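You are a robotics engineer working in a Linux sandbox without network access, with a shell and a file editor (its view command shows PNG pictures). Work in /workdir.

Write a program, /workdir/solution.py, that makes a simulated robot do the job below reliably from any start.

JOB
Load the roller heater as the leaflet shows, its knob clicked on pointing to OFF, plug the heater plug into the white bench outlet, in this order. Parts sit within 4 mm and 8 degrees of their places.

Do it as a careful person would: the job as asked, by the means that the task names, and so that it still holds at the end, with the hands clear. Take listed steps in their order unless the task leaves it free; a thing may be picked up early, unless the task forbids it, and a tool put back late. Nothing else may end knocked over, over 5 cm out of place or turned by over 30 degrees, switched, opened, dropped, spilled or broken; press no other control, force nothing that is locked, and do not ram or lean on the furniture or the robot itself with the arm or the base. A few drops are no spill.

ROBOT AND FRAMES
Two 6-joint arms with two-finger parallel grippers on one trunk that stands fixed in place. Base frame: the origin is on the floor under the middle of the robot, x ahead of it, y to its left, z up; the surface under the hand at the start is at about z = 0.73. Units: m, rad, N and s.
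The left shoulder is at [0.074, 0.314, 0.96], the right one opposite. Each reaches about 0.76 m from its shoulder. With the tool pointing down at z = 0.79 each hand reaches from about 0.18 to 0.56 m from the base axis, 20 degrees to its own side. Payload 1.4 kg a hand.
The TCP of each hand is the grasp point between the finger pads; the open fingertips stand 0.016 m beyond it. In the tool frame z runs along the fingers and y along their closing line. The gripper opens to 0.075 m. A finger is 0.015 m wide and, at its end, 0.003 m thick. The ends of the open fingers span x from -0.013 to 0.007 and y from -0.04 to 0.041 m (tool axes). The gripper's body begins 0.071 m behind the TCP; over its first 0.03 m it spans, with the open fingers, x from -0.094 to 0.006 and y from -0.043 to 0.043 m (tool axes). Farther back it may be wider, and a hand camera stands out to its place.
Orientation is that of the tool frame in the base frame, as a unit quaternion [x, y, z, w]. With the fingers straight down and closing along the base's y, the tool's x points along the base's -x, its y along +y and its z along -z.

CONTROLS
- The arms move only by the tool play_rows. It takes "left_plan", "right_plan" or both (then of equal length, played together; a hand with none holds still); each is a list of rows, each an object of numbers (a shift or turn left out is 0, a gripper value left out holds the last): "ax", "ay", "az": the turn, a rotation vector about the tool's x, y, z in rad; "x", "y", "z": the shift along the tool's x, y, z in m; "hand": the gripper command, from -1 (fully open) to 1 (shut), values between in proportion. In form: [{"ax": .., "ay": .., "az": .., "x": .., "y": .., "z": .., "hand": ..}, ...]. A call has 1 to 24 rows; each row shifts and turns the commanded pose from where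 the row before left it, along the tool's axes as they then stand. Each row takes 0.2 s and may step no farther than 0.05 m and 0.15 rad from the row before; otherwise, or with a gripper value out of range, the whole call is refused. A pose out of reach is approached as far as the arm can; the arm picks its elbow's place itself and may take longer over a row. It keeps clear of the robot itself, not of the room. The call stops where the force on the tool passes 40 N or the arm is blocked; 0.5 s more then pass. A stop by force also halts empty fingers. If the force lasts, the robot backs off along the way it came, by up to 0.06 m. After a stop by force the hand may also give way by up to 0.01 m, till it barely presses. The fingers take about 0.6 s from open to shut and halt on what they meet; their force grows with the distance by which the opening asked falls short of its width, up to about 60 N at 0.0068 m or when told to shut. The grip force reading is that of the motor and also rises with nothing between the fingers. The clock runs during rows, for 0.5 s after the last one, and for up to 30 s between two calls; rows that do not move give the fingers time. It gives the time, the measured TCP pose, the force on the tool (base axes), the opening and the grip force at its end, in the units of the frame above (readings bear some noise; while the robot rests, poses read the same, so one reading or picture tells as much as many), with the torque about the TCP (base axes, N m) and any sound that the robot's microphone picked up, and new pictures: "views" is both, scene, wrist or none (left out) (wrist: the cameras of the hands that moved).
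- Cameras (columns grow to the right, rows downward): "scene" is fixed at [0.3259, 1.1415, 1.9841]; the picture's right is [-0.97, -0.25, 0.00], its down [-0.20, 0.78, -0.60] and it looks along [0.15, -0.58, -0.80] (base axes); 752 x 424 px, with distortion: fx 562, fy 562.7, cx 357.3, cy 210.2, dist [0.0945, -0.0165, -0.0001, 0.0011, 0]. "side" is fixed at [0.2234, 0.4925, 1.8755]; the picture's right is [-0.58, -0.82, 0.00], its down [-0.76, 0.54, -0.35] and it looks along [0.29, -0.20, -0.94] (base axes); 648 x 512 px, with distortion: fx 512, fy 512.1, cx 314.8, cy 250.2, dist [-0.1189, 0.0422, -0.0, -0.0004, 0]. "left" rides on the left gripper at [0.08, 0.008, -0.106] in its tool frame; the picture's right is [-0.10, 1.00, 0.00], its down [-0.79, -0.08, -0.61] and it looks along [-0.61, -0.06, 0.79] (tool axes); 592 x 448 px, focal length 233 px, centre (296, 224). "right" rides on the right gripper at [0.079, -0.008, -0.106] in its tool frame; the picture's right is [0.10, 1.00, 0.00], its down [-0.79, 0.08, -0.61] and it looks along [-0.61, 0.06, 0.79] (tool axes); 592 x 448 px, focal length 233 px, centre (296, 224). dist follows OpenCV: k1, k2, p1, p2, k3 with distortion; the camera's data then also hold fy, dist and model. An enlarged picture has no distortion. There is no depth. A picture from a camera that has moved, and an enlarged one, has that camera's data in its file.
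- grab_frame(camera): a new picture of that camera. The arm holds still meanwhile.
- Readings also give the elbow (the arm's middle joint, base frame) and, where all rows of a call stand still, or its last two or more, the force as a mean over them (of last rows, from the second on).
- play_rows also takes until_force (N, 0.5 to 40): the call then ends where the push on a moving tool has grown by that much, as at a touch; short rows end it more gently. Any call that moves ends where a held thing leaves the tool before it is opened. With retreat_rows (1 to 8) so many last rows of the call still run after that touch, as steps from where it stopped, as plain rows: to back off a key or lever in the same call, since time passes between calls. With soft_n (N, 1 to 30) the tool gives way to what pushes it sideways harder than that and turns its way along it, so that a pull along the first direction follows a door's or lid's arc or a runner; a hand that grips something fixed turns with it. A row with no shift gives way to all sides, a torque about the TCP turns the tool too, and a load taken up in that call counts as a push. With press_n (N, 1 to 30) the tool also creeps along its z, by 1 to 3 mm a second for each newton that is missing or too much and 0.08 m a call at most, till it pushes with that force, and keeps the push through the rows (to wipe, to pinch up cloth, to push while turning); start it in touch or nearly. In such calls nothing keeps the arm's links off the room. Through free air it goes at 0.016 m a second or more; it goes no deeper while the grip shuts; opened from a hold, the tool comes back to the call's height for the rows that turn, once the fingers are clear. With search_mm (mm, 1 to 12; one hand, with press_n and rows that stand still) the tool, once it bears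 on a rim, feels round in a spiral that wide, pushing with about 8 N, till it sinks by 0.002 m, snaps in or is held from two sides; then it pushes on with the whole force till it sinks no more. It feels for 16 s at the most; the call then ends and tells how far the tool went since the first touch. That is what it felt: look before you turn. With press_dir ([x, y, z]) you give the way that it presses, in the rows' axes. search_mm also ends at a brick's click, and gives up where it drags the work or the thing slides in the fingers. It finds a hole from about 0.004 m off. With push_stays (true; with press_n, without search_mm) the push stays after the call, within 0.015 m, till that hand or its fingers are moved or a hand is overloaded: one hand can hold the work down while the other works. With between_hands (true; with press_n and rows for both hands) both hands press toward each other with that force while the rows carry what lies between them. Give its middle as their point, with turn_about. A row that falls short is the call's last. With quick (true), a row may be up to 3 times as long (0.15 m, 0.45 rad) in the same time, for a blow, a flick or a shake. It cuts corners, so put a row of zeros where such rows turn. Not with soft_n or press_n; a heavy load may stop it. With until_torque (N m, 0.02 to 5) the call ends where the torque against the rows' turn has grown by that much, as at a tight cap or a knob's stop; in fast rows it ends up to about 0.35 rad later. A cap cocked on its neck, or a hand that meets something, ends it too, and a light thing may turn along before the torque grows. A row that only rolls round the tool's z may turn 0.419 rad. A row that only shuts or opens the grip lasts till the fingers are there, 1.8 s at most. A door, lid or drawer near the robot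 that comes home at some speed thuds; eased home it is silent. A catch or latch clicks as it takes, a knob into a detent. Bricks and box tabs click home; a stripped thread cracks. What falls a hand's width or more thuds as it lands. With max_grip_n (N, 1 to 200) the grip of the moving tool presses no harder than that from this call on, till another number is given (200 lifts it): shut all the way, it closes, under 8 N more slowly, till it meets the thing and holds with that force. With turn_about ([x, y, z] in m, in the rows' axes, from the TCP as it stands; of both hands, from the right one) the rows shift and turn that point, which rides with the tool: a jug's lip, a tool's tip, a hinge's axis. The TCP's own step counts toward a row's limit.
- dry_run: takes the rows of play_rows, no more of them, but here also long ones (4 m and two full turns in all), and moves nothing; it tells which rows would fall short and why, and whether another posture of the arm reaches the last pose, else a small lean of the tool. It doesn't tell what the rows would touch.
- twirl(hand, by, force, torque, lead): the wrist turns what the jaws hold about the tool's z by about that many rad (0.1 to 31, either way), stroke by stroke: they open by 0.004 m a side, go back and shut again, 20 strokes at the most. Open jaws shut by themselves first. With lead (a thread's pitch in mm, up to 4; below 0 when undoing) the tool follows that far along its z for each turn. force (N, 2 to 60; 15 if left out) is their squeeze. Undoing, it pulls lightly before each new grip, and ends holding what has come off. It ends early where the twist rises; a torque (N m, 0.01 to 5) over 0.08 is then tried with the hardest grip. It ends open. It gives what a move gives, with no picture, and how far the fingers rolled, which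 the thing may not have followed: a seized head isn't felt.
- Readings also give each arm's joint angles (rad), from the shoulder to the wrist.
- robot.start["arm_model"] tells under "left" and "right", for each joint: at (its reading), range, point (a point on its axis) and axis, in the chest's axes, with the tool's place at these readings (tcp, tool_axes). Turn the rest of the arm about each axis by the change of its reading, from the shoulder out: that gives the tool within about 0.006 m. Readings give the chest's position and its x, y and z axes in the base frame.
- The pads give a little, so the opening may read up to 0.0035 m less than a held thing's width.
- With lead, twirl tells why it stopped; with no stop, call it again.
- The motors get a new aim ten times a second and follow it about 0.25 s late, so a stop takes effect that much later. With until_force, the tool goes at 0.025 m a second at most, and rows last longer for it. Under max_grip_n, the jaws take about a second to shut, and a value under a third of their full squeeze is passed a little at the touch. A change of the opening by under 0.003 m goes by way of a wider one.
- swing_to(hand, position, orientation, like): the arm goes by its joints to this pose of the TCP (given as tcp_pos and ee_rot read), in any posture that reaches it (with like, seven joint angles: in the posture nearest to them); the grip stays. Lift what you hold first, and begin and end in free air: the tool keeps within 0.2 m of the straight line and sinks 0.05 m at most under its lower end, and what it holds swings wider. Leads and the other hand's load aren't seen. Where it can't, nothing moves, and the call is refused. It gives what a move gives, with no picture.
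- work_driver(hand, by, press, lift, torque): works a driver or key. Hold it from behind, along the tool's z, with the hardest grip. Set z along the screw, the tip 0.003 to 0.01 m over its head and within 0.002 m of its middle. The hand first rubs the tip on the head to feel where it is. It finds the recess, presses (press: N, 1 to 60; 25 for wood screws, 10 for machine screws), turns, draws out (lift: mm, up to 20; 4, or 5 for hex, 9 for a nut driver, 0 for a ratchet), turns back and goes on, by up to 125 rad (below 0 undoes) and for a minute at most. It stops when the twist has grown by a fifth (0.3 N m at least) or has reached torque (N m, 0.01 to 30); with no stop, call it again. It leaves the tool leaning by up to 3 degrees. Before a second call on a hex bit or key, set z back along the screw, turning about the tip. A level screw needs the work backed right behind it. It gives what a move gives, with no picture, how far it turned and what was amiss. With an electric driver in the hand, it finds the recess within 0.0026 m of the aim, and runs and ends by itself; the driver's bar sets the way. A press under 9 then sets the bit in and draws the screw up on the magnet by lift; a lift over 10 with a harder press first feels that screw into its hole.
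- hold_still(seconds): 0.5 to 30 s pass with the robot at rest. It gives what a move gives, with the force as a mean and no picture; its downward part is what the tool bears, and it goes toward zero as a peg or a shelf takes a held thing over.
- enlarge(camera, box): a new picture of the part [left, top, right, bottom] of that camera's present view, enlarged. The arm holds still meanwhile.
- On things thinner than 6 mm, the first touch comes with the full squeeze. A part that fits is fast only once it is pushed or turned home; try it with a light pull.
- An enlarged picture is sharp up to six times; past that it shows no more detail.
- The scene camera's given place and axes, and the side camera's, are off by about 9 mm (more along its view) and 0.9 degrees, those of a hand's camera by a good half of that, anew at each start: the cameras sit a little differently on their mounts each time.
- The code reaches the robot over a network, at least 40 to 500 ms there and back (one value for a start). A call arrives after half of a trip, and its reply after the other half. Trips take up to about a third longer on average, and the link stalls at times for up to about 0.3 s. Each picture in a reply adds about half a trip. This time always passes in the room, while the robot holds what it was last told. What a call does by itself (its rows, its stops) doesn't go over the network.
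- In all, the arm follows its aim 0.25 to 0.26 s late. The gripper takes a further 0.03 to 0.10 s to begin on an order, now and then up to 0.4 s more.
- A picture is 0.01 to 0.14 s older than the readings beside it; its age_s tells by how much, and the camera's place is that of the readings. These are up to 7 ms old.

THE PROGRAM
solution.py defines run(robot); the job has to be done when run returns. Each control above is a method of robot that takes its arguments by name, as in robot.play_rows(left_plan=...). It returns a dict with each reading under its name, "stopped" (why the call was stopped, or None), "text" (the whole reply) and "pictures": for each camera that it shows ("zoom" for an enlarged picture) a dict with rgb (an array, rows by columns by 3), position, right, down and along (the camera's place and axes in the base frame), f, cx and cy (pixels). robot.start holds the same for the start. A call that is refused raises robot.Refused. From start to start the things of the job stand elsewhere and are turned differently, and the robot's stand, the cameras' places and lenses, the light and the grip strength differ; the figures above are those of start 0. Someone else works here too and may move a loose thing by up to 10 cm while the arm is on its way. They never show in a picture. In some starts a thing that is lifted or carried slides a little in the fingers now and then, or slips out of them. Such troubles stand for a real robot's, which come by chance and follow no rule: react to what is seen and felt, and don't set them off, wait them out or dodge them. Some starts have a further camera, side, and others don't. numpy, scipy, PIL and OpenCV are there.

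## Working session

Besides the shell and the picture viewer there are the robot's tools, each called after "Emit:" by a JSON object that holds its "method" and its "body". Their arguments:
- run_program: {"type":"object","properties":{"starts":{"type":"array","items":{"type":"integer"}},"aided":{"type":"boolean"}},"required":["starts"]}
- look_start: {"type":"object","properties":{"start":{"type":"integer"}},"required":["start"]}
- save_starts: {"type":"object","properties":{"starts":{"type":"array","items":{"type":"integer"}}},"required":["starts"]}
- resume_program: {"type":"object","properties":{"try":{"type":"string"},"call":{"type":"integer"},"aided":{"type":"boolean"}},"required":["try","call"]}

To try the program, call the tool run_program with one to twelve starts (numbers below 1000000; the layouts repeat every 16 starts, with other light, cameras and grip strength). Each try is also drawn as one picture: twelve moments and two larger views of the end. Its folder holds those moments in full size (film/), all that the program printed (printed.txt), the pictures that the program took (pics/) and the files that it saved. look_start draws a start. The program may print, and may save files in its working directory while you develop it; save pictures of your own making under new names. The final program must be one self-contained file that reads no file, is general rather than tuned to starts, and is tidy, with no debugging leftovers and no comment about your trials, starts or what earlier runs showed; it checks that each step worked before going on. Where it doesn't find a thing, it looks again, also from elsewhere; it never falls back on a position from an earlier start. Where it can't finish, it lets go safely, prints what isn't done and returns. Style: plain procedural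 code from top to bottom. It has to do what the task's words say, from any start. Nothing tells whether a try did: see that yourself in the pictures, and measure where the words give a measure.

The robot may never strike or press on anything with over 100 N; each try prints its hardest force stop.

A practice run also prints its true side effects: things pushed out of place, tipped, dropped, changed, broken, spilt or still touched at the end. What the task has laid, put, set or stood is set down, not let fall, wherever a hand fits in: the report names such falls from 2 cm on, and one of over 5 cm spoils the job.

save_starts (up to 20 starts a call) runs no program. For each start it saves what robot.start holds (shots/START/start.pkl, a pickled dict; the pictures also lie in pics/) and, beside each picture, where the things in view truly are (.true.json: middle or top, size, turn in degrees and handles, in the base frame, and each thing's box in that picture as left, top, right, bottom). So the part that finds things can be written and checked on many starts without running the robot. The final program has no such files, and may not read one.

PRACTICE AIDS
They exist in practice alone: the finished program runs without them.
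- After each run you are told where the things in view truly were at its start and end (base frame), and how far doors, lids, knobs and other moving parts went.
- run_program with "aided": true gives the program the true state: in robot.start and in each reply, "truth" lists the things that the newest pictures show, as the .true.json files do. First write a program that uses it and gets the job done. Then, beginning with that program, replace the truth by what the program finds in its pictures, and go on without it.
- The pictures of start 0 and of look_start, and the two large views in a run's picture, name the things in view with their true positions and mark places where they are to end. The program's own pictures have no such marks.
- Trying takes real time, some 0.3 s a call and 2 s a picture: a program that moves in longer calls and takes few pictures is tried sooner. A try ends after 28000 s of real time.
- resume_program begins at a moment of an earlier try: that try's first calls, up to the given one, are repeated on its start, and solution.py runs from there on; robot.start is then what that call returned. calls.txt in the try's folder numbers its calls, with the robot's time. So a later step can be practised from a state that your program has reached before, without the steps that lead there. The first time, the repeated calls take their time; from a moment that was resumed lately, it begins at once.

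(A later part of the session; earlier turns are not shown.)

```bash
cd /workdir && cat src/42_find* src/44_things* src/45_survey*
```

```text
# ---------------------------------------------------------------- finding the loose things

def colours_of(view):
    """Masks of the colours in a picture, judged against the bench's, and its brightness."""
    if "colours" not in view:
        logs = np.log(view["image"] + 2) - np.log(bench_colour(view) + 2).astype(np.float32)
        red, blue, light = logs[..., 0] - logs[..., 1], logs[..., 2] - logs[..., 1], logs[..., 1]
        grey = (red > 0.13) & (red < 0.6) & (blue > -0.2) & (blue < 0.28)
        masks = {"large": (red > 0.38) & (blue > 0.28) & (blue > 0.58 * red),
                 "medium": (red > 0.55) & (blue > 0.1) & (blue < 0.58 * red),
                 "small": (red < 0.2) & (blue > 0.18), "bench": (np.abs(red) < 0.13) & (np.abs(blue) < 0.1),
                 "white": grey & (light > 0.1), "black": grey & (light < -0.25) | (light < -0.9) & (blue < 0.3),
                 "light": light, "seen": view["mask"] == 0}
        view["colours"] = {name: mask.astype(np.float32) for name, mask in masks.items()}
    return view["colours"]


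def flat_colours(view, grid, *names):
    pixels = project(view, grid).astype(np.float32)
    return [sample(colours_of(view)[name], pixels, outside=0) for name in names]


def bench_grid(view, height, cell, reach=0.42):
    """A level grid over the part of the bench that is near the camera."""
    eye = view["pose"][:2, 3]
    return level_grid(np.maximum(eye - reach, (0.18, -0.45)), np.minimum(eye + reach, (0.92, 0.92)),
                      BENCH_Z + height, cell)


def well_seen(view, points, fineness=1.7):
    """Which points the camera sees from near enough and steeply enough to tell what stands there."""
    sight = points - view["pose"][:3, 3]
    distance = np.linalg.norm(sight, axis=-1)
    return (distance < 0.45) & (-sight[..., 2] > fineness * distance ** 2) & (-sight[..., 2] > 0.2 * distance)


def patches_in(mask, grid):
    """The rectangles round the patches of a mask on a grid: middle, long side as a vector, and short side."""
    cell, found = grid[1, 0, 0] - grid[0, 0, 0], []
    for outline in cv2.findContours(mask.astype(np.uint8), cv2.RETR_EXTERNAL, cv2.CHAIN_APPROX_NONE)[0]:
        corners = cv2.boxPoints(cv2.minAreaRect(outline))[:, ::-1] * cell + grid[0, 0, :2]
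        short, long = sorted(np.diff(corners[:3], axis=0), key=np.linalg.norm)
        found.append((corners.mean(0), long, np.linalg.norm(short)))
    return found


def standing_rollers(view):
    """Kinds and rough poses of rollers, by the white dot in a coloured top."""
    cell = 0.002
    grid = bench_grid(view, ROUND["large"][1], cell)
    light, seen, *masks = flat_colours(view, grid, "light", "seen", *ROWS)
    dot = averaged(light, disc(0.003, cell)) - averaged(light, disc(0.01, cell, 0.006))
    dot = np.clip(dot / 0.3, 0, 1) + 0.1 * dot
    dot *= (averaged(seen, disc(0.01, cell)) > 0.9) & well_seen(view, grid)
    scores = np.array([dot * averaged(mask, disc(ROUND[kind][0] - 0.002, cell, 0.0065))
                       for kind, mask in zip(ROWS, masks)])
    return [(list(ROWS)[scores[:, i, j].argmax()], pose_at((*grid[i, j, :2], BENCH_Z)))
            for i, j in peaks(scores.max(0), 0.4, 0.02 / cell)]


def fallen_rollers(view):
    """Rough poses of rollers that lie on the bench, where an end is in sight to tell the top by its white dot."""
    cell, eye = 0.002, view["pose"][:3, 3]
    hiding = posts() + [(*carried(cover["pose"], (0, y, 0))[:2], HANDLE[0] + 0.002, cover["pose"][2, 3] + 2 * COVER[2],
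                         cover["pose"][2, 3] + HANDLE_Z + HANDLE[2])
                        for cover in things_of("cover") for y in np.linspace(-HANDLE[1], HANDLE[1], 9)]
    found = []
    for kind in ROWS:
        radius, height = ROUND[kind]
        grid = bench_grid(view, radius, cell)
        mask = (flat_colours(view, grid, kind)[0] > 0.5) & well_seen(view, grid)
        mask[mask] = ~behind_posts(grid[mask], eye, [(x, y, wide + 0.003, foot, top) for x, y, wide, foot, top in hiding])
        for middle, long, short in patches_in(mask, grid):
            if not (height - 0.008 < np.linalg.norm(long) < height + 2.5 * radius and 1.5 * radius < short < 3.3 * radius):
                continue
            long = long * np.sign(long @ (eye[:2] - middle))
            place = pose_at((*middle, BENCH_Z), np.arctan2(-long[1], -long[0]) * UP)
            pose = fit_on_bench(view, kind, place @ resting_poses(kind)[-1], 0.006)[0]
            end = carried(pose, height * UP)
            if unit(eye - end) @ pose[:3, 2] > 0.25:
                dot, rim = (np.median(flat_colours(view, carried(pose, ring(height * UP, size, 12)[:, :3]), "light"))
                            for size in (0.0015, radius - 0.003))
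                found.append((kind, pose if dot > rim + 0.35 else pose @ pose_at(height * UP, (np.pi, 0, 0))))
    return found


def standing_pots(view):
    """Rough poses of the pot, by its round white label."""
    cell = 0.002
    grid = bench_grid(view, ROUND["pot"][1], cell)
    white, seen = flat_colours(view, grid, "white", "seen")
    score = averaged(white, disc(0.016, cell)) - 1.5 * averaged(white, disc(0.024, cell, 0.018))
    score *= (averaged(seen, disc(0.022, cell)) > 0.95) & well_seen(view, grid)
    return [("pot", pose_at((*grid[cell][:2], BENCH_Z))) for cell in peaks(score, 0.45, 0.03 / cell)]


def pointer_yaw(view, pose):
    """Where the white line on the top of a knob points, and how much brighter than the rest of it it is."""
    angles, radii = np.meshgrid(np.arange(0, 360, 3) * DEGREE, np.linspace(0.005, 0.0115, 5), indexing="ij")
    points = np.stack([radii * np.cos(angles), radii * np.sin(angles), 0 * radii + POINTER_Z], -1)
    light = flat_colours(view, carried(pose, points.reshape(-1, 3)), "light")[0].reshape(radii.shape).mean(1)
    light = sum(np.roll(light, k) for k in range(-2, 3)) / 5
    return angles[light.argmax(), 0], light.max() - np.median(light)


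def dark_lumps(view, height, radius):
    """Places on the bench where something black of this size stands."""
    cell = 0.002
    grid = bench_grid(view, height, cell)
    top, seen = flat_colours(view, grid, "black", "seen")
    lump = np.minimum(top, flat_colours(view, grid - (height - 0.002) * UP, "black")[0])
    score = averaged(top + lump, disc(radius, cell)) / 2 - 1.5 * averaged(lump, disc(radius + 0.014, cell, radius + 0.006))
    score *= (averaged(seen, disc(radius + 0.008, cell)) > 0.95) & well_seen(view, grid)
    return [pose_at((*grid[cell][:2], BENCH_Z)) for cell in peaks(score, 0.45, 0.03 / cell)]


def standing_knobs(view):
    found = []
    for pose in dark_lumps(view, ROUND["knob"][1], 0.014):
        yaw, contrast = pointer_yaw(view, pose)
        if contrast > 0.4:
            found.append(("knob", pose @ pose_at(turn=yaw * UP)))
    return found


def lying_plugs(view):
    """Rough poses of the plug, round pin up, by its black body between the cord and the bright pins."""
    found = []
    for lump in dark_lumps(view, 2 * PLUG[0], 0.012):
        trials = np.array([lump @ pose_at(turn=yaw * UP) @ resting_poses("plug")[0] for yaw in np.arange(0, 360, 5) * DEGREE])
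        cord = [(0, 0, 2 * PLUG[2] + z) for z in np.linspace(0.004, 0.02, 5)]
        pins = [(*pin, -z) for pin in [ROUND_PIN] + BLADES for z in np.linspace(0.003, 0.015, 4)]
        black = flat_colours(view, carried(trials, cord), "black")[0].mean(1)
        metal = 1 - sum(flat_colours(view, carried(trials, pins), "black", "bench")).mean(1)
        found.append(("plug", trials[(black + 2 * metal).argmax()]))
    return found


def covers(view):
    """Rough poses of the cover, by its pink handle."""
    grid = bench_grid(view, HANDLE_Z, 0.002, 0.5)
    pink = (flat_colours(view, grid, "medium")[0] > 0.5) & well_seen(view, grid, 1.0)
    return [("cover", pose_at((*middle, BENCH_Z), np.arctan2(-long[0], long[1]) * UP))
            for middle, long, short in patches_in(pink, grid) if 0.06 < np.linalg.norm(long) < 0.125 and 0.01 < short < 0.07]


def outlets(view):
    """Rough poses of the outlet, by three dark holes in a white plate."""
    cell = 0.001
    rough = bench_grid(view, OUTLET_Z, 0.004)
    white = averaged(flat_colours(view, rough, "white")[0], disc(0.036, 0.004)) * well_seen(view, rough)
    found = []
    for middle in [rough[place] for place in peaks(white, 0.8, 15)[:6]]:
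        grid = level_grid(middle - 0.04, middle + 0.04, middle[2], cell)
        light = flat_colours(view, grid, "light")[0]
        dark = np.clip(averaged(light, disc(0.005, cell, 0.0035)) - averaged(light, disc(0.0015, cell)), -1, 0.5)
        trials = [pose_at(turn=yaw * UP) for yaw in np.arange(0, 360, 6) * DEGREE]
        scores = np.array([np.min([np.roll(dark, -np.round(carried(trial, (*hole, 0))[:2] / cell).astype(int), (0, 1))
                                   for hole in [ROUND_PIN] + BLADES], 0)[15:-15, 15:-15] for trial in trials])
        for k in np.argsort(-scores.max((1, 2)))[:1]:
            if scores[k].max() > 0.05:
                place = grid[15:, 15:][np.unravel_index(scores[k].argmax(), scores[k].shape)]
                found += [("outlet", shifted(trials[(k + third * 20) % 60], place)) for third in range(3)]
    return found


def posts(but=None):
    """The upright round things, as far as they hide others."""
    return [(*thing["pose"][:2, 3], ROUND[thing["kind"]][0], thing["pose"][2, 3],
             thing["pose"][2, 3] + ROUND[thing["kind"]][1])
            for thing in WORLD["things"] if thing is not but and thing["kind"] in ROUND and upright(thing["pose"])
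            and thing["state"] != "held"]


def fit_cover(view, pose, spread, axes):
    """The clear cover shows best by its pink tint. If it isn't where expected, its handle is sought first."""
    pink = cv2.GaussianBlur(view["image"] @ np.float32([2.5, -5, 2.5]), (0, 0), 0.7)
    on_handle = cv2.dilate((pink > 100).astype(np.uint8), np.ones((7, 7)))
    view = dict(view, image=np.dstack([pink] * 3), mask=view["mask"] * (1 - on_handle))
    handle, loose = pose @ pose_at(HANDLE_Z * UP), 0.25 * spread[5]
    best, share = fit_or_seek(view, cover_edges, handle, spread, 0.004, (), axes, enough=0)
    if share < 0.9:
        handle = fit_or_seek(dict(view, image=view["image"] / 3), handle_edges, handle, [0.006] * 3 + [0.003, 0.003, loose],
                             0.01, (), enough=0.9)[0]
        for tip, turn in ((0, 0), (0, -loose), (0, loose), (-0.035, 0), (0.035, 0)):
            fitted, met = fit_or_seek(view, cover_edges, handle @ pose_at(turn=(0, tip, turn)), spread, 0.004, (), axes, enough=0)
            if met > max(share + 0.02 + 1.5 * abs(tip), 0.55):
                best, share = fitted, met
    return best @ pose_at(-HANDLE_Z * UP), share


def fit_thing(view, kind, pose, spread, search=0.004, but=None, axes=AXES, enough=0.75):
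    """Fit a thing's edges from a pose that is off by about search. Gives the pose and the share of edges met."""
    if kind == "cover":
        return fit_cover(view, pose, spread, axes)
    return fit_or_seek(view, model_of(kind), pose, spread, search, posts(but), axes, enough)


# ---------------------------------------------------------------- the list of things
# A thing has a kind, a pose, a state ("loose", "held" or "placed") and the quality of its last sighting.

def blocks_of(thing):
    kind, pose = thing["kind"], thing["pose"]
    if kind == "cover":
        return [block(pose, COVER[0], COVER[1], 0, pose[2, 3] + 2 * COVER[2]),
                block(pose, HANDLE[0], HANDLE[1], 0, pose[2, 3] + HANDLE_Z + HANDLE[2])]
    if kind == "outlet":
        return [block(pose, 0, 0, OUTLET_BASE, pose[2, 3] - 0.008), block(pose, OUTLET_PLATE, OUTLET_PLATE, 0, pose[2, 3])]
    radius, (low, high) = girth_of(kind), carried(pose, [(0, 0, z) for z in span_of(kind)])
    axis = pose_at((low + high) / 2, np.arctan2(*(high - low)[1::-1]) * UP)
    top = max(low[2], high[2]) + radius * np.hypot(*pose[:2, 2])
    cord = [block(axis, 0.03, 0, 0.006, BENCH_Z + 0.016, (0.06, 0))] if kind == "plug" and not upright(pose) else []
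    return [block(axis, np.hypot(*(high - low)[:2]) / 2, 0, radius, top)] + cord


def girth_of(kind):
    return ROUND[kind][0] if kind in ROUND else {"plug": PLUG[0] + 0.002, "cover": COVER[0], "outlet": OUTLET_BASE}[kind]


def span_of(kind):
    return (0, ROUND[kind][1]) if kind in ROUND else {"plug": (-PIN_LENGTH, 2 * PLUG[2]), "cover": (0, 2 * HANDLE_Z),
                                                     "outlet": (0, 0)}[kind]


def points_of(kind):
    """Points on the outside of a thing, in its frame."""
    if kind == "cover":
        x, y, z = combinations(np.linspace(-1, 1, 11), np.linspace(-1, 1, 15), (0, 2))
        return (np.c_[x, y, z] * COVER)[np.maximum(np.abs(x), np.abs(y)) > 0.99]
    return np.vstack([ring([0, 0, z], girth_of(kind), 10)[:, :3] for z in np.linspace(*span_of(kind), 3)])


def middle_of(thing):
    return carried(thing["pose"], (0, 0, sum(span_of(thing["kind"])) / 2))


def things_of(kind, *states):
    return [thing for thing in WORLD["things"] if thing["kind"] == kind and (not states or thing["state"] in states)]


def forget(thing):
    WORLD["things"] = [kept for kept in WORLD["things"] if kept is not thing]
    WORLD["lost"] = middle_of(thing)


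def note_fall(hand):
    """The hand's load has slipped out: it has to be found again, and so has all that it may have knocked."""
    place = tool_of(hand)[:3, 3]
    for thing in WORLD["things"]:
        near = np.linalg.norm((middle_of(thing) - place)[:2]) < 0.15
        if thing is ARMS[hand]["load"] or near and thing["state"] == "loose" and thing["kind"] in ROUND:
            forget(thing)
    WORLD["lost"], ARMS[hand]["load"] = place, None


def fit_on_bench(view, kind, pose, search=0.004, but=None, widely=False):
    """Fit a thing that rests on the bench as it does in this pose; widely, allowing for an arm that is far off."""
    turn = 1e-4 if upright(pose) and (kind in ROWS or kind == "pot") else 0.2
    height, tilt, enough = (search, 0.02, 0.75) if widely else (0.002, 0.005, 0)
    return fit_thing(view, kind, pose, [search, search, height, tilt, tilt, turn], search, but, enough=enough)


def grounded(kind, pose):
    """The pose of a thing on the bench without the error in height that the camera's posture has put into it."""
    resting = min(resting_poses(kind), key=lambda resting: np.linalg.norm((resting - pose)[2, :3] * [1, 1, 10]))
    error = pose[2, 3] - resting[2, 3] - BENCH_Z
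    return shifted(pose, -error * UP) if abs(error) < 0.012 else pose


def notice(view):
    """Bring the list of things up to date by a picture."""
    for old in WORLD["things"]:
        old["missed"] += bool(well_seen(view, middle_of(old)) & in_sight(view, middle_of(old)))
    add_sightings(view, [standing_rollers, standing_pots, standing_knobs, lying_plugs, covers, outlets])


def add_sightings(view, detectors):
    sightings = []
    for detect in detectors:
        for kind, pose in detect(view):
            if distances(pose[None, :3, 3] * [1, 1, 0] + (BENCH_Z + 0.03) * UP, heater_blocks())[0] < 0:
                continue
            thing = {"kind": kind, "pose": pose, "state": "loose"}
            known = next((old for old in WORLD["things"] if overlap(old, thing)), None)
            pose, share = fit_on_bench(view, kind, pose, 0.012 if kind == "cover" else 0.004, known)
            thing["pose"] = pose if kind == "outlet" else grounded(kind, pose)
            thing["quality"] = share / np.linalg.norm(middle_of(thing) - view["pose"][:3, 3]) ** 0.5
            if share > 0.55:
                sightings.append(thing)
    for new in sorted(sightings, key=lambda thing: thing["quality"]):
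        rivals = [old for old in WORLD["things"] if overlap(old, new)]
        same = [old for old in rivals if old["kind"] == new["kind"]]
        if any(old["state"] != "loose" for old in rivals):
            continue
        if same:
            moved = np.linalg.norm(middle_of(new) - middle_of(same[0])) > 0.01
            same[0].update(new if moved or new["quality"] > same[0]["quality"] else {}, missed=0)
        elif all(new["quality"] > old["quality"] or old["missed"] > 1 for old in rivals):
            WORLD["things"] = [old for old in WORLD["things"] if not overlap(old, new)] + [dict(new, missed=0)]
    for kind, count in COUNTS.items():
        while len(things_of(kind)) > count:
            forget(max(things_of(kind, "loose"), key=lambda thing: (thing["missed"], -thing["quality"])))


def overlap(one, two):
    apart = np.linalg.norm((middle_of(one) - middle_of(two))[:2])
    return "held" not in (one["state"], two["state"]) and apart < 0.8 * (girth_of(one["kind"]) + girth_of(two["kind"]))


def missing():
    return [kind for kind, count in COUNTS.items() if len(things_of(kind)) < count]


def viewpoint(hand, target, swing, slant, distance, roll=0.0):
    """A tool pose in reach whose camera sees the target above the fingers, by slant off straight down.

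    Swing turns the line of sight away from the one that leads out from the shoulder.
    """
    heading = azimuth(hand, target) + swing
    for more in np.arange(0, 50, 4) * DEGREE:
        sight = tool_pose((0, 0, 0), heading, slant + max(more - 12 * DEGREE, 0))[:3, 2]
        pose = tool_pose((0, 0, 0), heading, slant + more - 18 * DEGREE, roll)
        for extra in (0, 0.03, 0.06):
            trial = shifted(pose, target - (distance + extra) * sight - carried(pose, ARMS[hand]["mount"][:3, 3]))
            if joint_room(hand, trial) > 0.04 and clearance(trial, hand_points(hand, OPEN_GAP), obstacles()) > 0.022:
                return trial
    return None


def look_from(robot, hand, target, swing, slant, distance, roll=0.0, radius=None):
    """Take the hand to a viewpoint and give its picture, or None."""
    pose = viewpoint(hand, np.asarray(target, float), swing * DEGREE, slant * DEGREE, distance, roll * DEGREE)
    if pose is None or not park(robot, other(hand)) or not travel(robot, hand, pose):
        return None
    return look(robot, hand, target if radius else None, radius)


def calibrate_fingers(robot, hand):
    """Find the fingertips against the wall, which tells how the camera sits on its mount."""
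    side = 1 if hand == "left" else -1
    for heading, pitch in ((-15, 70), (0, 62), (-35, 75), (25, 66), (0, 85)):
        goal = tool_pose((0.48, 0.2 * side, 1.05), heading * side * DEGREE, pitch * DEGREE)
        if travel(robot, hand, goal, OPEN_GAP):
            tips = fingertips_in(look(robot, hand, tool_of(hand)[:3, 3], 0.06), ARMS[hand]["gap"])
            if tips is not None:
                ARMS[hand]["fingertips"].append(tips)
                adjust_calibration(2)
                return True
    return False


def find_heater(robot):
    """Look over the bench with the left hand till the heater is found."""
    for x, y, slant in ((0.55, 0.3, 30), (0.55, 0.1, 35), (0.55, 0.5, 35), (0.65, 0.3, 45), (0.4, 0.3, 20)):
        view = look_from(robot, "left", (x, y, BENCH_Z), 0, slant, 0.38)
        rough = None if view is None else heater_roughly(view)
        if rough is not None:
            WORLD["heater"] = rough
            if sight_heater(view, coarse=True):
                adjust_calibration()
                return True
    return False


def calibrate_arm(robot, hand, looks, needed):
    """Look at the heater from several sides and solve for the arm's errors. Gives the pictures."""
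    views, unused = [], []
    sightings = ARMS[hand]["sightings"]
    for swing, slant, distance, roll in looks:
        if len(sightings) >= needed:
            break
        middle = carried(WORLD["heater"], (0, -0.03, PLATE_Z))
        view = look_from(robot, hand, middle, swing, slant, distance, roll, 0.14 if hand == "right" else None)
        if view is None:
            continue
        views.append(view)
        if not (len(sightings) >= 3 and sight_heater(view) or sight_heater(view, coarse=True)):
            unused.append(view)
            continue
        adjust_calibration(2)
        unused = [old for old in unused if not sight_heater(recalibrated(old), coarse=True)]
    adjust_calibration(2)
    return views


HEATER_LOOKS = {"left": [(25, 30, 0.3, 0), (50, 35, 0.26, -10), (20, 55, 0.24, 25), (0, 25, 0.22, 0),
                         (-20, 55, 0.24, -25), (-50, 35, 0.26, 10), (-20, 35, 0.42, -20), (0, 65, 0.3, 0),
                         (30, 45, 0.34, 15), (-30, 45, 0.3, 0), (0, 40, 0.28, 20)],
                "right": [(0, 45, 0.42, 0), (25, 50, 0.36, 10), (0, 62, 0.32, 30), (-25, 55, 0.36, -15),
                          (10, 70, 0.42, 0), (-12, 48, 0.38, 15), (15, 58, 0.34, -20), (0, 52, 0.3, 0)]}
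BENCH_LOOKS = {"left": [(0.68, 0.7, 48, 0.26), (0.46, 0.66, 15, 0.33), (0.46, 0.45, 15, 0.3), (0.34, 0.33, 8, 0.3),
                        (0.8, 0.33, 55, 0.24), (0.79, 0.08, 55, 0.24), (0.38, 0.08, 10, 0.33)],
               "right": [(0.33, 0.02, 10, 0.33), (0.66, -0.02, 45, 0.26), (0.7, -0.22, 45, 0.26), (0.42, -0.22, 8, 0.33)]}


def survey(robot):
    """Calibrate both arms and find everything on the bench. Tells whether that worked."""
    if not (park(robot, "left") and calibrate_fingers(robot, "right") and park(robot, "right")
            and calibrate_fingers(robot, "left") and find_heater(robot)):
        return False
    views = []
    for hand in ARMS:
        views += calibrate_arm(robot, hand, HEATER_LOOKS[hand], 9 if hand == "left" else 5)
        views += [look_from(robot, hand, (x, y, BENCH_Z + 0.03), 0, slant, distance)
                  for x, y, slant, distance in BENCH_LOOKS[hand]]
    for view in filter(None, views):
        notice(recalibrated(view))
    dump("survey", views=views)  #DBG
    if min(len(arm["sightings"]) for arm in ARMS.values()) < 3:
        return False
    WORLD["lost"] = None
    search(robot)
    dump("world")  #DBG
    return True


def search(robot):
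    """Look for what is missing: first near where it was lost, then all over the bench from several sides."""
    near = WORLD["lost"]
    looks = [(hand, (x, y), swing, slant + more, distance) for swing, more in ((25, 5), (-25, 5), (0, -8))
             for hand in ARMS for x, y, slant, distance in BENCH_LOOKS[hand][::-1]]
    if near is not None:
        hand = "left" if near[1] > -0.05 else "right"
        looks = [(hand, near[:2], swing, 25, 0.28) for swing in (0, 40, -40)] + looks
    for hand, place, swing, slant, distance in looks:
        if not missing():
            break
        note("search", missing(), hand, place, swing)  #DBG
        WORLD["unexplored"] = UNEXPLORED
        view = look_from(robot, hand, (*place, BENCH_Z + 0.03), swing, slant, distance)
        if view is not None:
            notice(view)
            if missing() and (near is not None or swing <= 0):
                add_sightings(view, [fallen_rollers])
            dump("search", view=view)  #DBG
    WORLD.update(unexplored=[], lost=None)
    return not missing()
```

```bash
cd /workdir && cat src/55_plan* src/60_handle*
```

```text
# ---------------------------------------------------------------- choosing grasps
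# A table of grasps gives for each: the tool's pose in the thing's frame as it closes ("tool") and once the pads
# have turned the thing square to them ("hold"), the width gripped, the fingers' gap before that, and a dislike.

LEAVING_SLACK = 0.006    # how much wider than a thing the fingers open to let it go


def symmetries_of(kind):
    """Turns about its own axis that leave a thing as good as before."""
    count = 36 if kind in ROWS or kind == "pot" else 2 if kind == "cover" else 1
    return tool_pose((0, 0, 0), np.arange(count) * 2 * np.pi / count, np.pi)


def grasp_table(contact, heading, pitch, roll, beyond, width, dislike, slack=0.014):
    """Grasps that meet the thing at a point of contact, which lies by beyond past the TCP."""
    heading, pitch, roll = (angle * DEGREE for angle in np.broadcast_arrays(heading, pitch, roll))
    skew = np.abs(roll) < 1
    tool = tool_pose(contact, heading, pitch, roll)
    hold = tool_pose(contact, heading, np.where(skew, np.arctan2(np.sin(pitch) * np.cos(roll), np.cos(pitch)), pitch),
                     roll * ~skew)
    back = -np.reshape(beyond, (-1, 1))
    return {"tool": shifted(tool, back * tool[:, :3, 2]), "hold": shifted(hold, back * hold[:, :3, 2]),
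            "width": width + 0 * pitch, "gap": np.minimum(width + slack + 0 * pitch, OPEN_GAP), "dislike": dislike}


def over_floor(floor, pitch, beyond):
    """The height of the point of contact at which the fingertips end at this floor."""
    return floor + (FINGERTIP[2] - beyond) * np.cos(pitch * DEGREE) + FINGERTIP[0] * np.sin(pitch * DEGREE)


def usual_grasps(kind):
    if kind == "cover":
        way, pitch, beyond = combinations((0, 1, 2), np.arange(12, 77, 4), (0.008, 0.011))
        contact = np.c_[0 * way, -0.02 * (way > 1), over_floor(2 * COVER[2] + 0.0035, pitch, beyond)]
        return grasp_table(contact, 90 * (way > 0), pitch, 0, beyond, np.where(way > 0, 2 * HANDLE[0], 2 * HANDLE[1]),
                           ((pitch - 36) / 16) ** 2 + 100 * beyond + way / 4)
    if kind == "plug":
        heading, lean, beyond, slack = combinations((0, 90, 180, 270), np.arange(25, 56, 5), (0.008, 0.012), (0.014, 0.008))
        return grasp_table((0, 0, 0.008), heading, 90 + lean, 0, beyond, np.where(heading % 180, 2 * PLUG[0], 2 * PLUG[1]),
                           np.abs(lean - 45) / 20 + 100 * (beyond - 0.008) + 150 * (0.014 - slack), slack)
    radius, height = ROUND[kind]
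    if kind == "knob":
        heading, pitch = combinations(np.arange(0, 360, 10), np.arange(0, 56, 5))
        return grasp_table(np.outer(over_floor(0.0045, pitch, 0.009), UP), heading, pitch, 0, 0.009, 2 * radius,
                           np.abs(pitch - 20) / 30)
    pitch, beyond, down = combinations(np.arange(10, 71, 4), (0, 0.005, 0.01), (0.012, 0.006))
    return grasp_table(np.outer(height - down, UP), 0, pitch, 0, beyond, 2 * radius,
                       np.abs(pitch - 34) / 40 + 150 * beyond + 150 * (0.012 - down))


def skew_grasps(radius, height):
    """Grasps with the camera rolled aside. The upper pad meets the roller's rim, which stays there as the roller turns."""
    heading, pitch, roll, beyond, rim = combinations((0, 3, 7), np.arange(53, 78, 3), np.r_[-45:-19:5, 20:46:5],
                                                     (0.004, 0.008), (0.008, 0.005))
    down = (rim + radius * np.sin(np.abs(roll) * DEGREE)) / np.cos(roll * DEGREE)
    table = grasp_table(np.outer(height - down, UP), heading, pitch, roll, beyond, 2 * radius,
                        np.abs(roll) / 12 + 200 * (beyond - 0.004) + 200 * (0.008 - rim), 0.014 + 0.00045 * np.abs(roll))
    return dict(table, hold=shifted(table["hold"], np.outer(down - rim, UP)))


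def all_grasps(kind, pose):
    """The usual grasps and more: skew ones for a thing that stands far off, and all round one that has fallen."""
    tables = [usual_grasps(kind)]
    if kind == "plug":
        heading, pitch, roll = combinations((0, 90, 180, 270), np.arange(45, 136, 15), (0, 180))
        width = np.where(heading % 180, 2 * PLUG[0], 2 * PLUG[1])
        tables.append(grasp_table((0, 0, PLUG[2]), heading, pitch, roll, 0.01, width, 1 + 0 * pitch))
    elif kind in ROWS and upright(pose):
        tables.append(skew_grasps(*ROUND[kind]))
    elif kind in ROUND and not upright(pose):
        radius, height = ROUND[kind]
        pitch, roll, beyond = combinations(np.r_[36:64:4, 70:141:10], (0, 180), (0.006, 0.011))
        contact = np.outer(height * np.where(pitch < 65, 0.7, 0.5), UP)
        tables.append(grasp_table(contact, 0, pitch, roll, beyond, 2 * radius, 100 * beyond))
        roll, beyond = combinations((-90, 90), (0.006, 0.011))
        tables.append(grasp_table((0, 0, height / 2), 0, 90, roll, beyond, height, 1 + 100 * beyond))
    return {name: np.concatenate([table[name] for table in tables]) for name in tables[0]}


def rating(hand, tools, gap, blocks, lift=0.008, least=0.0015):
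    """How good tool poses are for coming down to them from lift above: zero at best, minus infinity at worst."""
    result = np.full(tools.shape[:-2], -np.inf)
    tools = tools.reshape(-1, 4, 4)
    joints = true_joints(hand, shifted(tools, lift * UP))
    index = np.flatnonzero(((joints > JOINT_LOW - 0.1) & (joints < JOINT_HIGH + 0.1)).all(1) & (tools[:, 2, 2] < -0.15))
    room = np.minimum(joint_room(hand, tools[index]), joint_room(hand, shifted(tools[index], lift * UP)))
    index, room = index[room > 0], room[room > 0]
    if len(index):
        local = hand_points(hand, gap)
        points, tips = carried(tools[index], local), local[:, 2] > -0.015
        away = distances(points, blocks)
        touching = away.min(1) < least
        away[:, tips] = distances(points[:, tips] + 0.01 * UP, blocks)
        cost = (3 * np.log1p(np.exp(-away / 0.003).sum(1)) + 2 * np.exp(-room / 0.1)
                + 2 * np.exp(-(STRAIGHT_ELBOW - joints[index, 2]) ** 2 / 0.15) + 0.3 * (joints[index, 4:] ** 2).sum(1))
        result.flat[index] = np.where(touching, -np.inf, -cost)
    return result


def lift_for(kind, pose):
    """From how high above a pose a thing has to come straight down to it."""
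    return ENTRY[kind] + 0.016 if upright(pose) and pose[2, 3] > BENCH_Z + 0.015 else 0.008


def ratings_at(hand, thing, pose, grasps, gaps):
    """These grasps of a thing at a pose, in each of its symmetric turns, with their ratings."""
    kind = thing["kind"]
    tools = pose @ symmetries_of(kind)[None] @ grasps[:, None]
    blocks = obstacles(but=thing) + (blocks_of(dict(thing, pose=pose))[:1] if kind == "cover" else [])
    rated = np.full(tools.shape[:2], -np.inf)
    for gap in np.unique(gaps):
        rated[gaps == gap] = rating(hand, tools[gaps == gap], min(gap, OPEN_GAP), blocks, lift_for(kind, pose))
    return tools, rated


def takings(hand, thing, start, table):
    """Those grasps of a table that can take a thing at start, each with its best tool pose and its rating."""
    tools, rated = ratings_at(hand, thing, start, table["tool"], table["gap"])
    table = dict(table, tool=tools[np.arange(len(tools)), rated.argmax(1)], rating=rated.max(1) - table["dislike"])
    return {name: column[np.isfinite(table["rating"])] for name, column in table.items()}


def best_of(hand, thing, table, goal):
    """The row of these takings that serves best to put the thing at its goal, if it has one."""
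    total = table["rating"]
    if not len(total):
        return {"rating": -np.inf}
    if goal is not None:
        total = total + ratings_at(hand, thing, goal, table["hold"], table["width"] + LEAVING_SLACK)[1].max(1)
    return dict({name: column[total.argmax()] for name, column in table.items()}, rating=total.max())


def best_grasp(hand, thing, start, goal=None):
    """The grasp that serves best to take a thing from start to goal. The plug has no goal when it is to be passed on."""
    kind = thing["kind"]
    best = best_of(hand, thing, takings(hand, thing, start, usual_grasps(kind)), goal)
    if best["rating"] > -3 or kind == "plug" and goal is None:
        return best
    return max(best, best_of(hand, thing, takings(hand, thing, start, all_grasps(kind, start)), goal),
               key=lambda grasp: grasp["rating"])


# ---------------------------------------------------------------- taking and putting

GRIP_FORCE = 35
PRESSES = {"knob": (7, 9, 13, 9, 17), "plug": (6, 16, 18, 22, 26, 30)}
HOVER_Z = BENCH_Z + 0.1


def aligned(kind, pose, like):
    """Of a thing's symmetric poses, the one nearest to another."""
    poses = pose @ symmetries_of(kind)
    return poses[np.linalg.norm(change_to(poses, like), axis=1).argmin()]


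def hover_over(hand, tool, rise=0.045):
    return raised(hand, tool, max(tool[2, 3] + rise, HOVER_Z))


def approach(robot, hand, thing, goal):
    """Hover over a thing and see where exactly it is. Gives the grasp that serves for its goal, or None."""
    kind = thing["kind"]
    for _ in range(4):
        planned = thing["pose"]
        grasp = best_grasp(hand, thing, planned, goal)
        note("approach", hand, kind, planned[:3, 3] * 1e3, grasp["rating"], np.arccos(-grasp.get("tool", AXES)[2, 2]) / DEGREE)  #DBG
        if (np.isinf(grasp["rating"]) or not park(robot, other(hand))
                or not travel(robot, hand, hover_over(hand, grasp["tool"]), grasp["gap"])):
            break
        view = look(robot, hand)
        thing["quality"] = 0.0
        notice(view)
        pose, share = fit_on_bench(view, kind, thing["pose"], but=thing)
        if share < 0.7:
            pose, share = max((pose, share), fit_on_bench(view, kind, thing["pose"], 0.007, thing, widely=True),
                              key=lambda fit: fit[1])
        dump("hover", view=view, pose=pose, kind=kind)  #DBG
        note("hover", share, (pose - planned)[:3, 3] * 1e3)  #DBG
        if share < 0.5 or not any(thing is known for known in WORLD["things"]):
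            forget(thing)
            break
        pose, offset = aligned(kind, pose, planned), inverse(planned) @ grasp["tool"]
        thing["pose"] = grounded(kind, pose)
        if (np.linalg.norm((pose - planned)[:2, 3]) < 0.012
                and np.isfinite(rating(hand, (thing["pose"] @ offset)[None], grasp["gap"], obstacles(but=thing))[0])):
            return dict(grasp, tool=pose @ offset)
    return None


def take(robot, hand, thing, goal=None):
    """Pick a thing up so that it can be put at its goal. Tells whether the hand holds it."""
    grasp = approach(robot, hand, thing, goal)
    if grasp is None:
        return False
    tool, tight = grasp["tool"], grasp["gap"] - grasp["width"] < 0.01
    ready = settle(robot, hand, shifted(tool, 0.025 * UP), 0.001) if tight else move(robot, hand, hover_over(hand, tool, 0.03))
    if ready and settle(robot, hand, tool, 0.001 if tight else 0.002, too_high=0.0015):
        missed = carried(inverse(tool_of(hand)), tool[:3, 3]) * [1, 0, 1]
        held = grip(robot, hand, GRIP_FORCE)
        note("grip", held * 1e3, grasp["width"] * 1e3, change_to(tool_of(hand), tool) * 1e3)  #DBG
        if abs(held - grasp["width"] + 0.001) < 0.004:
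            thing.update(state="held", offset=shifted(inverse(grasp["hold"]), missed), width=held)
            ARMS[hand]["load"] = thing
            return True
        set_gap(robot, hand, grasp["gap"])
    move(robot, hand, hover_over(hand, tool))
    return False


def fit_in_hand(view, thing, offset, search=0.005, enough=0.75, loosely=False):
    spread = ([0.002, 0.001, 0.002, 0.01, 0.01, 0.01] if thing["kind"] == "cover" else
              [0.006, 0.004, 0.006, 0.15, 0.2, 0.15] if loosely else [0.004, 0.002, 0.004, 0.03, 0.08, 0.03])
    return fit_thing(view, thing["kind"], view["tool"] @ offset, spread, search, thing, view["tool"][:3, :3], enough)


def seek_in_hand(view, thing):
    """Fit the held thing from many guesses of how it may have swung or slid between the pads."""
    pinch, axis = pose_at((0, 0, 0.007)), thing["offset"][:3, 2]
    across = unit(np.cross(AXES[1], axis))
    guesses = [pinch @ pose_at(turn=swing * AXES[1]) @ pose_at(slide * axis, tilt * across) @ inverse(pinch) @ thing["offset"]
               for swing, tilt, slide in zip(*combinations(np.arange(-3, 4) * 0.25, np.arange(-2, 3) * 0.2,
                                                           (-0.016, -0.008, 0, 0.008)))]
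    fits = sorted((fit_in_hand(view, thing, guess, enough=0, loosely=True) for guess in guesses), key=lambda fit: -fit[1])
    return max((fit_in_hand(view, thing, inverse(view["tool"]) @ pose, 0.003, 0, True) for pose, _ in fits[:8]),
               key=lambda fit: fit[1])


def look_at_load(robot, hand, radius=None, around=None):
    """See how the held thing sits in the fingers. Gives the picture, or None if the thing isn't there."""
    thing = ARMS[hand]["load"]
    if thing is None:
        return None
    if radius and around is None:
        around = middle_of(dict(thing, pose=tool_of(hand) @ thing["offset"]))
    view = look(robot, hand, around if radius else None, radius)
    pose, share = fit_in_hand(view, thing, thing["offset"])
    if share < 0.55 and thing["kind"] == "cover":
        note("cover unseen", share)  #DBG
        pose, share = view["tool"] @ thing["offset"], 0.55    # seen through itself; the fingers' gap tells that it is there
    elif share < 0.55:
        note("seek in hand", share)  #DBG
        whole = look(robot, hand) if radius else view
        sought, met = seek_in_hand(whole, thing)
        dump("seek", view=whole, pose=sought, kind=thing["kind"])  #DBG
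        if met > max(share, 0.5) + 0.1:
            pose, share = fit_in_hand(view, thing, inverse(whole["tool"]) @ sought, 0.003, 0)
    dump("load", view=view, pose=pose, kind=thing["kind"])  #DBG
    note("load", share, change_to(inverse(view["tool"]) @ pose, thing["offset"]) * 1e3, ARMS[hand]["gap"] * 1e3)  #DBG
    if share < 0.5 or ARMS[hand]["load"] is None:
        return None
    thing.update(pose=pose, offset=inverse(view["tool"]) @ pose)
    return view


def heater_in(view):
    """The heater's pose as this picture shows it, in which the arm's errors of the moment cancel, or None."""
    pose, share = fit_or_seek(view, heater_edges, WORLD["heater"], [0.003] * 3 + [0.005] * 3, 0.004, posts(), enough=0.65)
    note("heater", share, change_to(pose, WORLD["heater"]) * 1e3)  #DBG
    return pose if share > 0.35 else WORLD["heater"]


def tool_for(hand, goal):
    """The best tool pose that has the held thing at a goal, or None."""
    thing = ARMS[hand]["load"]
    if thing is None:
        return None
    tools = goal @ symmetries_of(thing["kind"]) @ inverse(thing["offset"])
    rated = rating(hand, tools, min(ARMS[hand]["gap"] + LEAVING_SLACK, OPEN_GAP), obstacles(),
                   lift_for(thing["kind"], goal), least=-0.0015)
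    note("tool_for", rated.max())  #DBG
    return tools[rated.argmax()] if np.isfinite(rated.max()) else None


def let_go(robot, hand, pose, slack=LEAVING_SLACK):
    """Open the fingers on the held thing, which then rests at this pose, and lift the hand off it."""
    arm = ARMS[hand]
    if arm["load"] is not None:
        arm["load"].update(pose=pose, state="loose", quality=0.0, missed=0)
        arm["load"] = None
    play(robot, hand, [arm["command"]] * 2, arm["gap"] + slack + 0.002)
    move(robot, hand, hover_over(hand, tool_of(hand)))


def set_down(robot, hand, spot, even_blind=False):
    """Put the held thing on a free spot of the bench. Tells whether it is there."""
    thing = ARMS[hand]["load"]
    for rise in (0.07, None):
        tool = tool_for(hand, spot)
        if tool is None or rise and not (travel(robot, hand, hover_over(hand, tool, rise))
                                         and (look_at_load(robot, hand) or even_blind)):
            return False
    spot = tool @ thing["offset"]
    if not (travel(robot, hand, hover_over(hand, tool, 0.07)) and settle(robot, hand, shifted(tool, 0.01 * UP), 0.004)):
        return False
    move(robot, hand, shifted(tool, -0.003 * UP), 0.04)
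    note("set down", change_to(tool_of(hand), tool) * 1e3, ARMS[hand]["force"])  #DBG
    let_go(robot, hand, pose_at((*spot[:2, 3], BENCH_Z), yaw_of(spot) * UP) if upright(spot) else spot)
    return True


def slide_down(robot, hand, tool, entry):
    """Lower the load to a pose. Tells whether it went in, rather than coming to rest on an edge."""
    for height in (entry - 0.014, -0.001):
        if height < 0 and weight_in(hand):    # the cover has room round the rollers, but little round the plate
            settle(robot, hand, shifted(tool, 0.009 * UP), 0.0007, 4)
        move(robot, hand, shifted(tool, height * UP), 0.05)
        note("lower", height, change_to(tool_of(hand), tool) * 1e3, ARMS[hand]["force"])  #DBG
        short = (tool_of(hand) - tool)[2, 3] - height
        if short > 0.009:
            return False
    if short > 0.003:
        move(robot, hand, shifted(tool, -(short + 0.001) * UP), 0.05)
    return True


def pressing(hand, force):
    """The command that makes the soft joints press the load down where it is, as straight as the wrist allows."""
    bends = bends_at(hand, true_joints(hand, tool_of(hand)), ARMS[hand]["load"]["offset"])
    down = -force * bends[:, 2]
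    sideways = np.linalg.solve(bends[3:5, :2], np.clip(down[3:5], -WRIST_BEND, WRIST_BEND) - down[3:5])
    return chain(hand, joints_for(hand, ARMS[hand]["read"]) + down + bends[:, :2] @ sideways)[0]


def bend_to(robot, hand, command, **options):
    """Take the command to a pose with all joints alike, so that the push keeps its direction."""
    start, goal = joints_for(hand, np.array([ARMS[hand]["command"], command]))
    steps = np.linspace(start, goal, 2 + int(np.abs(goal - start).sum() / 0.07))[1:]
    play(robot, hand, chain(hand, steps)[0], leash=1.0, **options)


def feel_in(robot, hand, tool, entry):
    """Dip the load toward a close fit, each time where that is likeliest to be, till it sinks in."""
    arm = ARMS[hand]
    shifts = np.transpose(combinations(*[np.arange(-0.003, 0.0031, 0.00025)] * 2, [0]))
    chances = np.exp(-0.5 * (shifts ** 2).sum(1) / 0.0011 ** 2)
    for attempt in range(14):
        aim = shifted(tool, shifts[chances.argmax()] + (entry - 0.011) * UP)
        way = [shifted(aim, 0.018 * UP)[None], aim[None]]
        if follow(robot, hand, way[not attempt:], 0.04)["stopped"] or arm["load"] is None:
            break
        landed = (tool_of(hand) - tool)[:3, 3]
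        note("feel", shifts[chances.argmax(), :2] * 1e3, change_to(tool_of(hand), tool) * 1e3, arm["force"])  #DBG
        if landed[2] < entry - 0.0025:
            return True
        arm["lag"][:2] += 0.5 * (shifts[chances.argmax()] - landed)[:2]
        chances *= 1 - 0.85 * np.exp(-0.5 * ((shifts - landed)[:, :2] ** 2).sum(1) / 0.0007 ** 2)
    return False


def click_in(robot, hand, tool, entry):
    """Feel the load into a close fit and press it down, ever harder, till it clicks. Tells whether it did."""
    arm = ARMS[hand]
    WORLD["clicked"] = False
    WORLD["aim"] = tool  #DBG
    dump("aim", tool=tool)  #DBG
    if not feel_in(robot, hand, tool, entry):
        return False
    for force in PRESSES[arm["load"]["kind"]]:
        if arm["load"] is None or WORLD["clicked"]:
            break
        if force < 10:
            bend_to(robot, hand, pressing(hand, force))
        else:
            bend_to(robot, hand, pressing(hand, force + 8), until_force=force)
        note("pushed", force, change_to(tool_of(hand), tool) * 1e3, arm["force"])  #DBG
        bend_to(robot, hand, shifted(arm["read"], 0.001 * UP))
    return WORLD["clicked"]


def put_on_heater(robot, hand, seat):
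    """Lower the held thing onto its seat on the heater. Tells whether it sits there."""
    thing = ARMS[hand]["load"]
    kind, goal = thing["kind"], WORLD["heater"] @ seat
    above = lift_for(kind, goal) * UP
    for _ in range(4):
        tool = tool_for(hand, goal)
        if tool is None or not travel(robot, hand, shifted(tool, above)):
            return False
        seat = inverse(WORLD["heater"]) @ aligned(kind, goal, tool @ thing["offset"])
        view = look_at_load(robot, hand, None if kind == "cover" else 0.08, goal[:3, 3] + above)
        if view is None:
            return False
        tool = heater_in(view) @ seat @ inverse(thing["offset"])
        if not settle(robot, hand, shifted(tool, (ENTRY[kind] + 0.005) * UP)) or ARMS[hand]["load"] is None:
            continue
        if (click_in if kind == "knob" else slide_down)(robot, hand, tool, ENTRY[kind]):
            let_go(robot, hand, WORLD["heater"] @ seat, 0.012 if kind in ("knob", "cover") else LEAVING_SLACK)
            return sits(robot, hand, thing, seat)
        move(robot, hand, shifted(tool, above))
    return False


def sits(robot, hand, thing, seat):
    """Look whether a thing sits on its seat, if need be from other sides too, and if so mark it as placed."""
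    kind = thing["kind"]
    middle, radius = middle_of(dict(thing, pose=WORLD["heater"] @ seat)), 0.3 if kind == "cover" else 0.09
    for swing in (None, 25, -25):
        view = look(robot, hand, middle, radius) if swing is None else look_from(robot, hand, middle, swing, 40, 0.22, 0, radius)
        if view is None:
            continue
        goal = heater_in(view) @ seat
        pose, share = fit_thing(view, kind, goal, [0.002, 0.002, 0.004, 0.03, 0.03, 0.1], 0.004, thing)
        dump("sits", view=view, pose=pose, kind=kind)  #DBG
        note("sits", share, change_to(pose, goal) * 1e3)  #DBG
        miss = change_to(aligned(kind, pose, goal), goal)
        on_edge = kind == "cover" and miss[2] > 0.0013
        if share > 0.5 and np.linalg.norm(miss[:3]) < 0.0032 and np.linalg.norm(miss[3:]) < 6 * DEGREE and not on_edge:
            thing["state"] = "placed"
            return True
        if share > 0.5:
            thing["pose"] = pose
    return False
```

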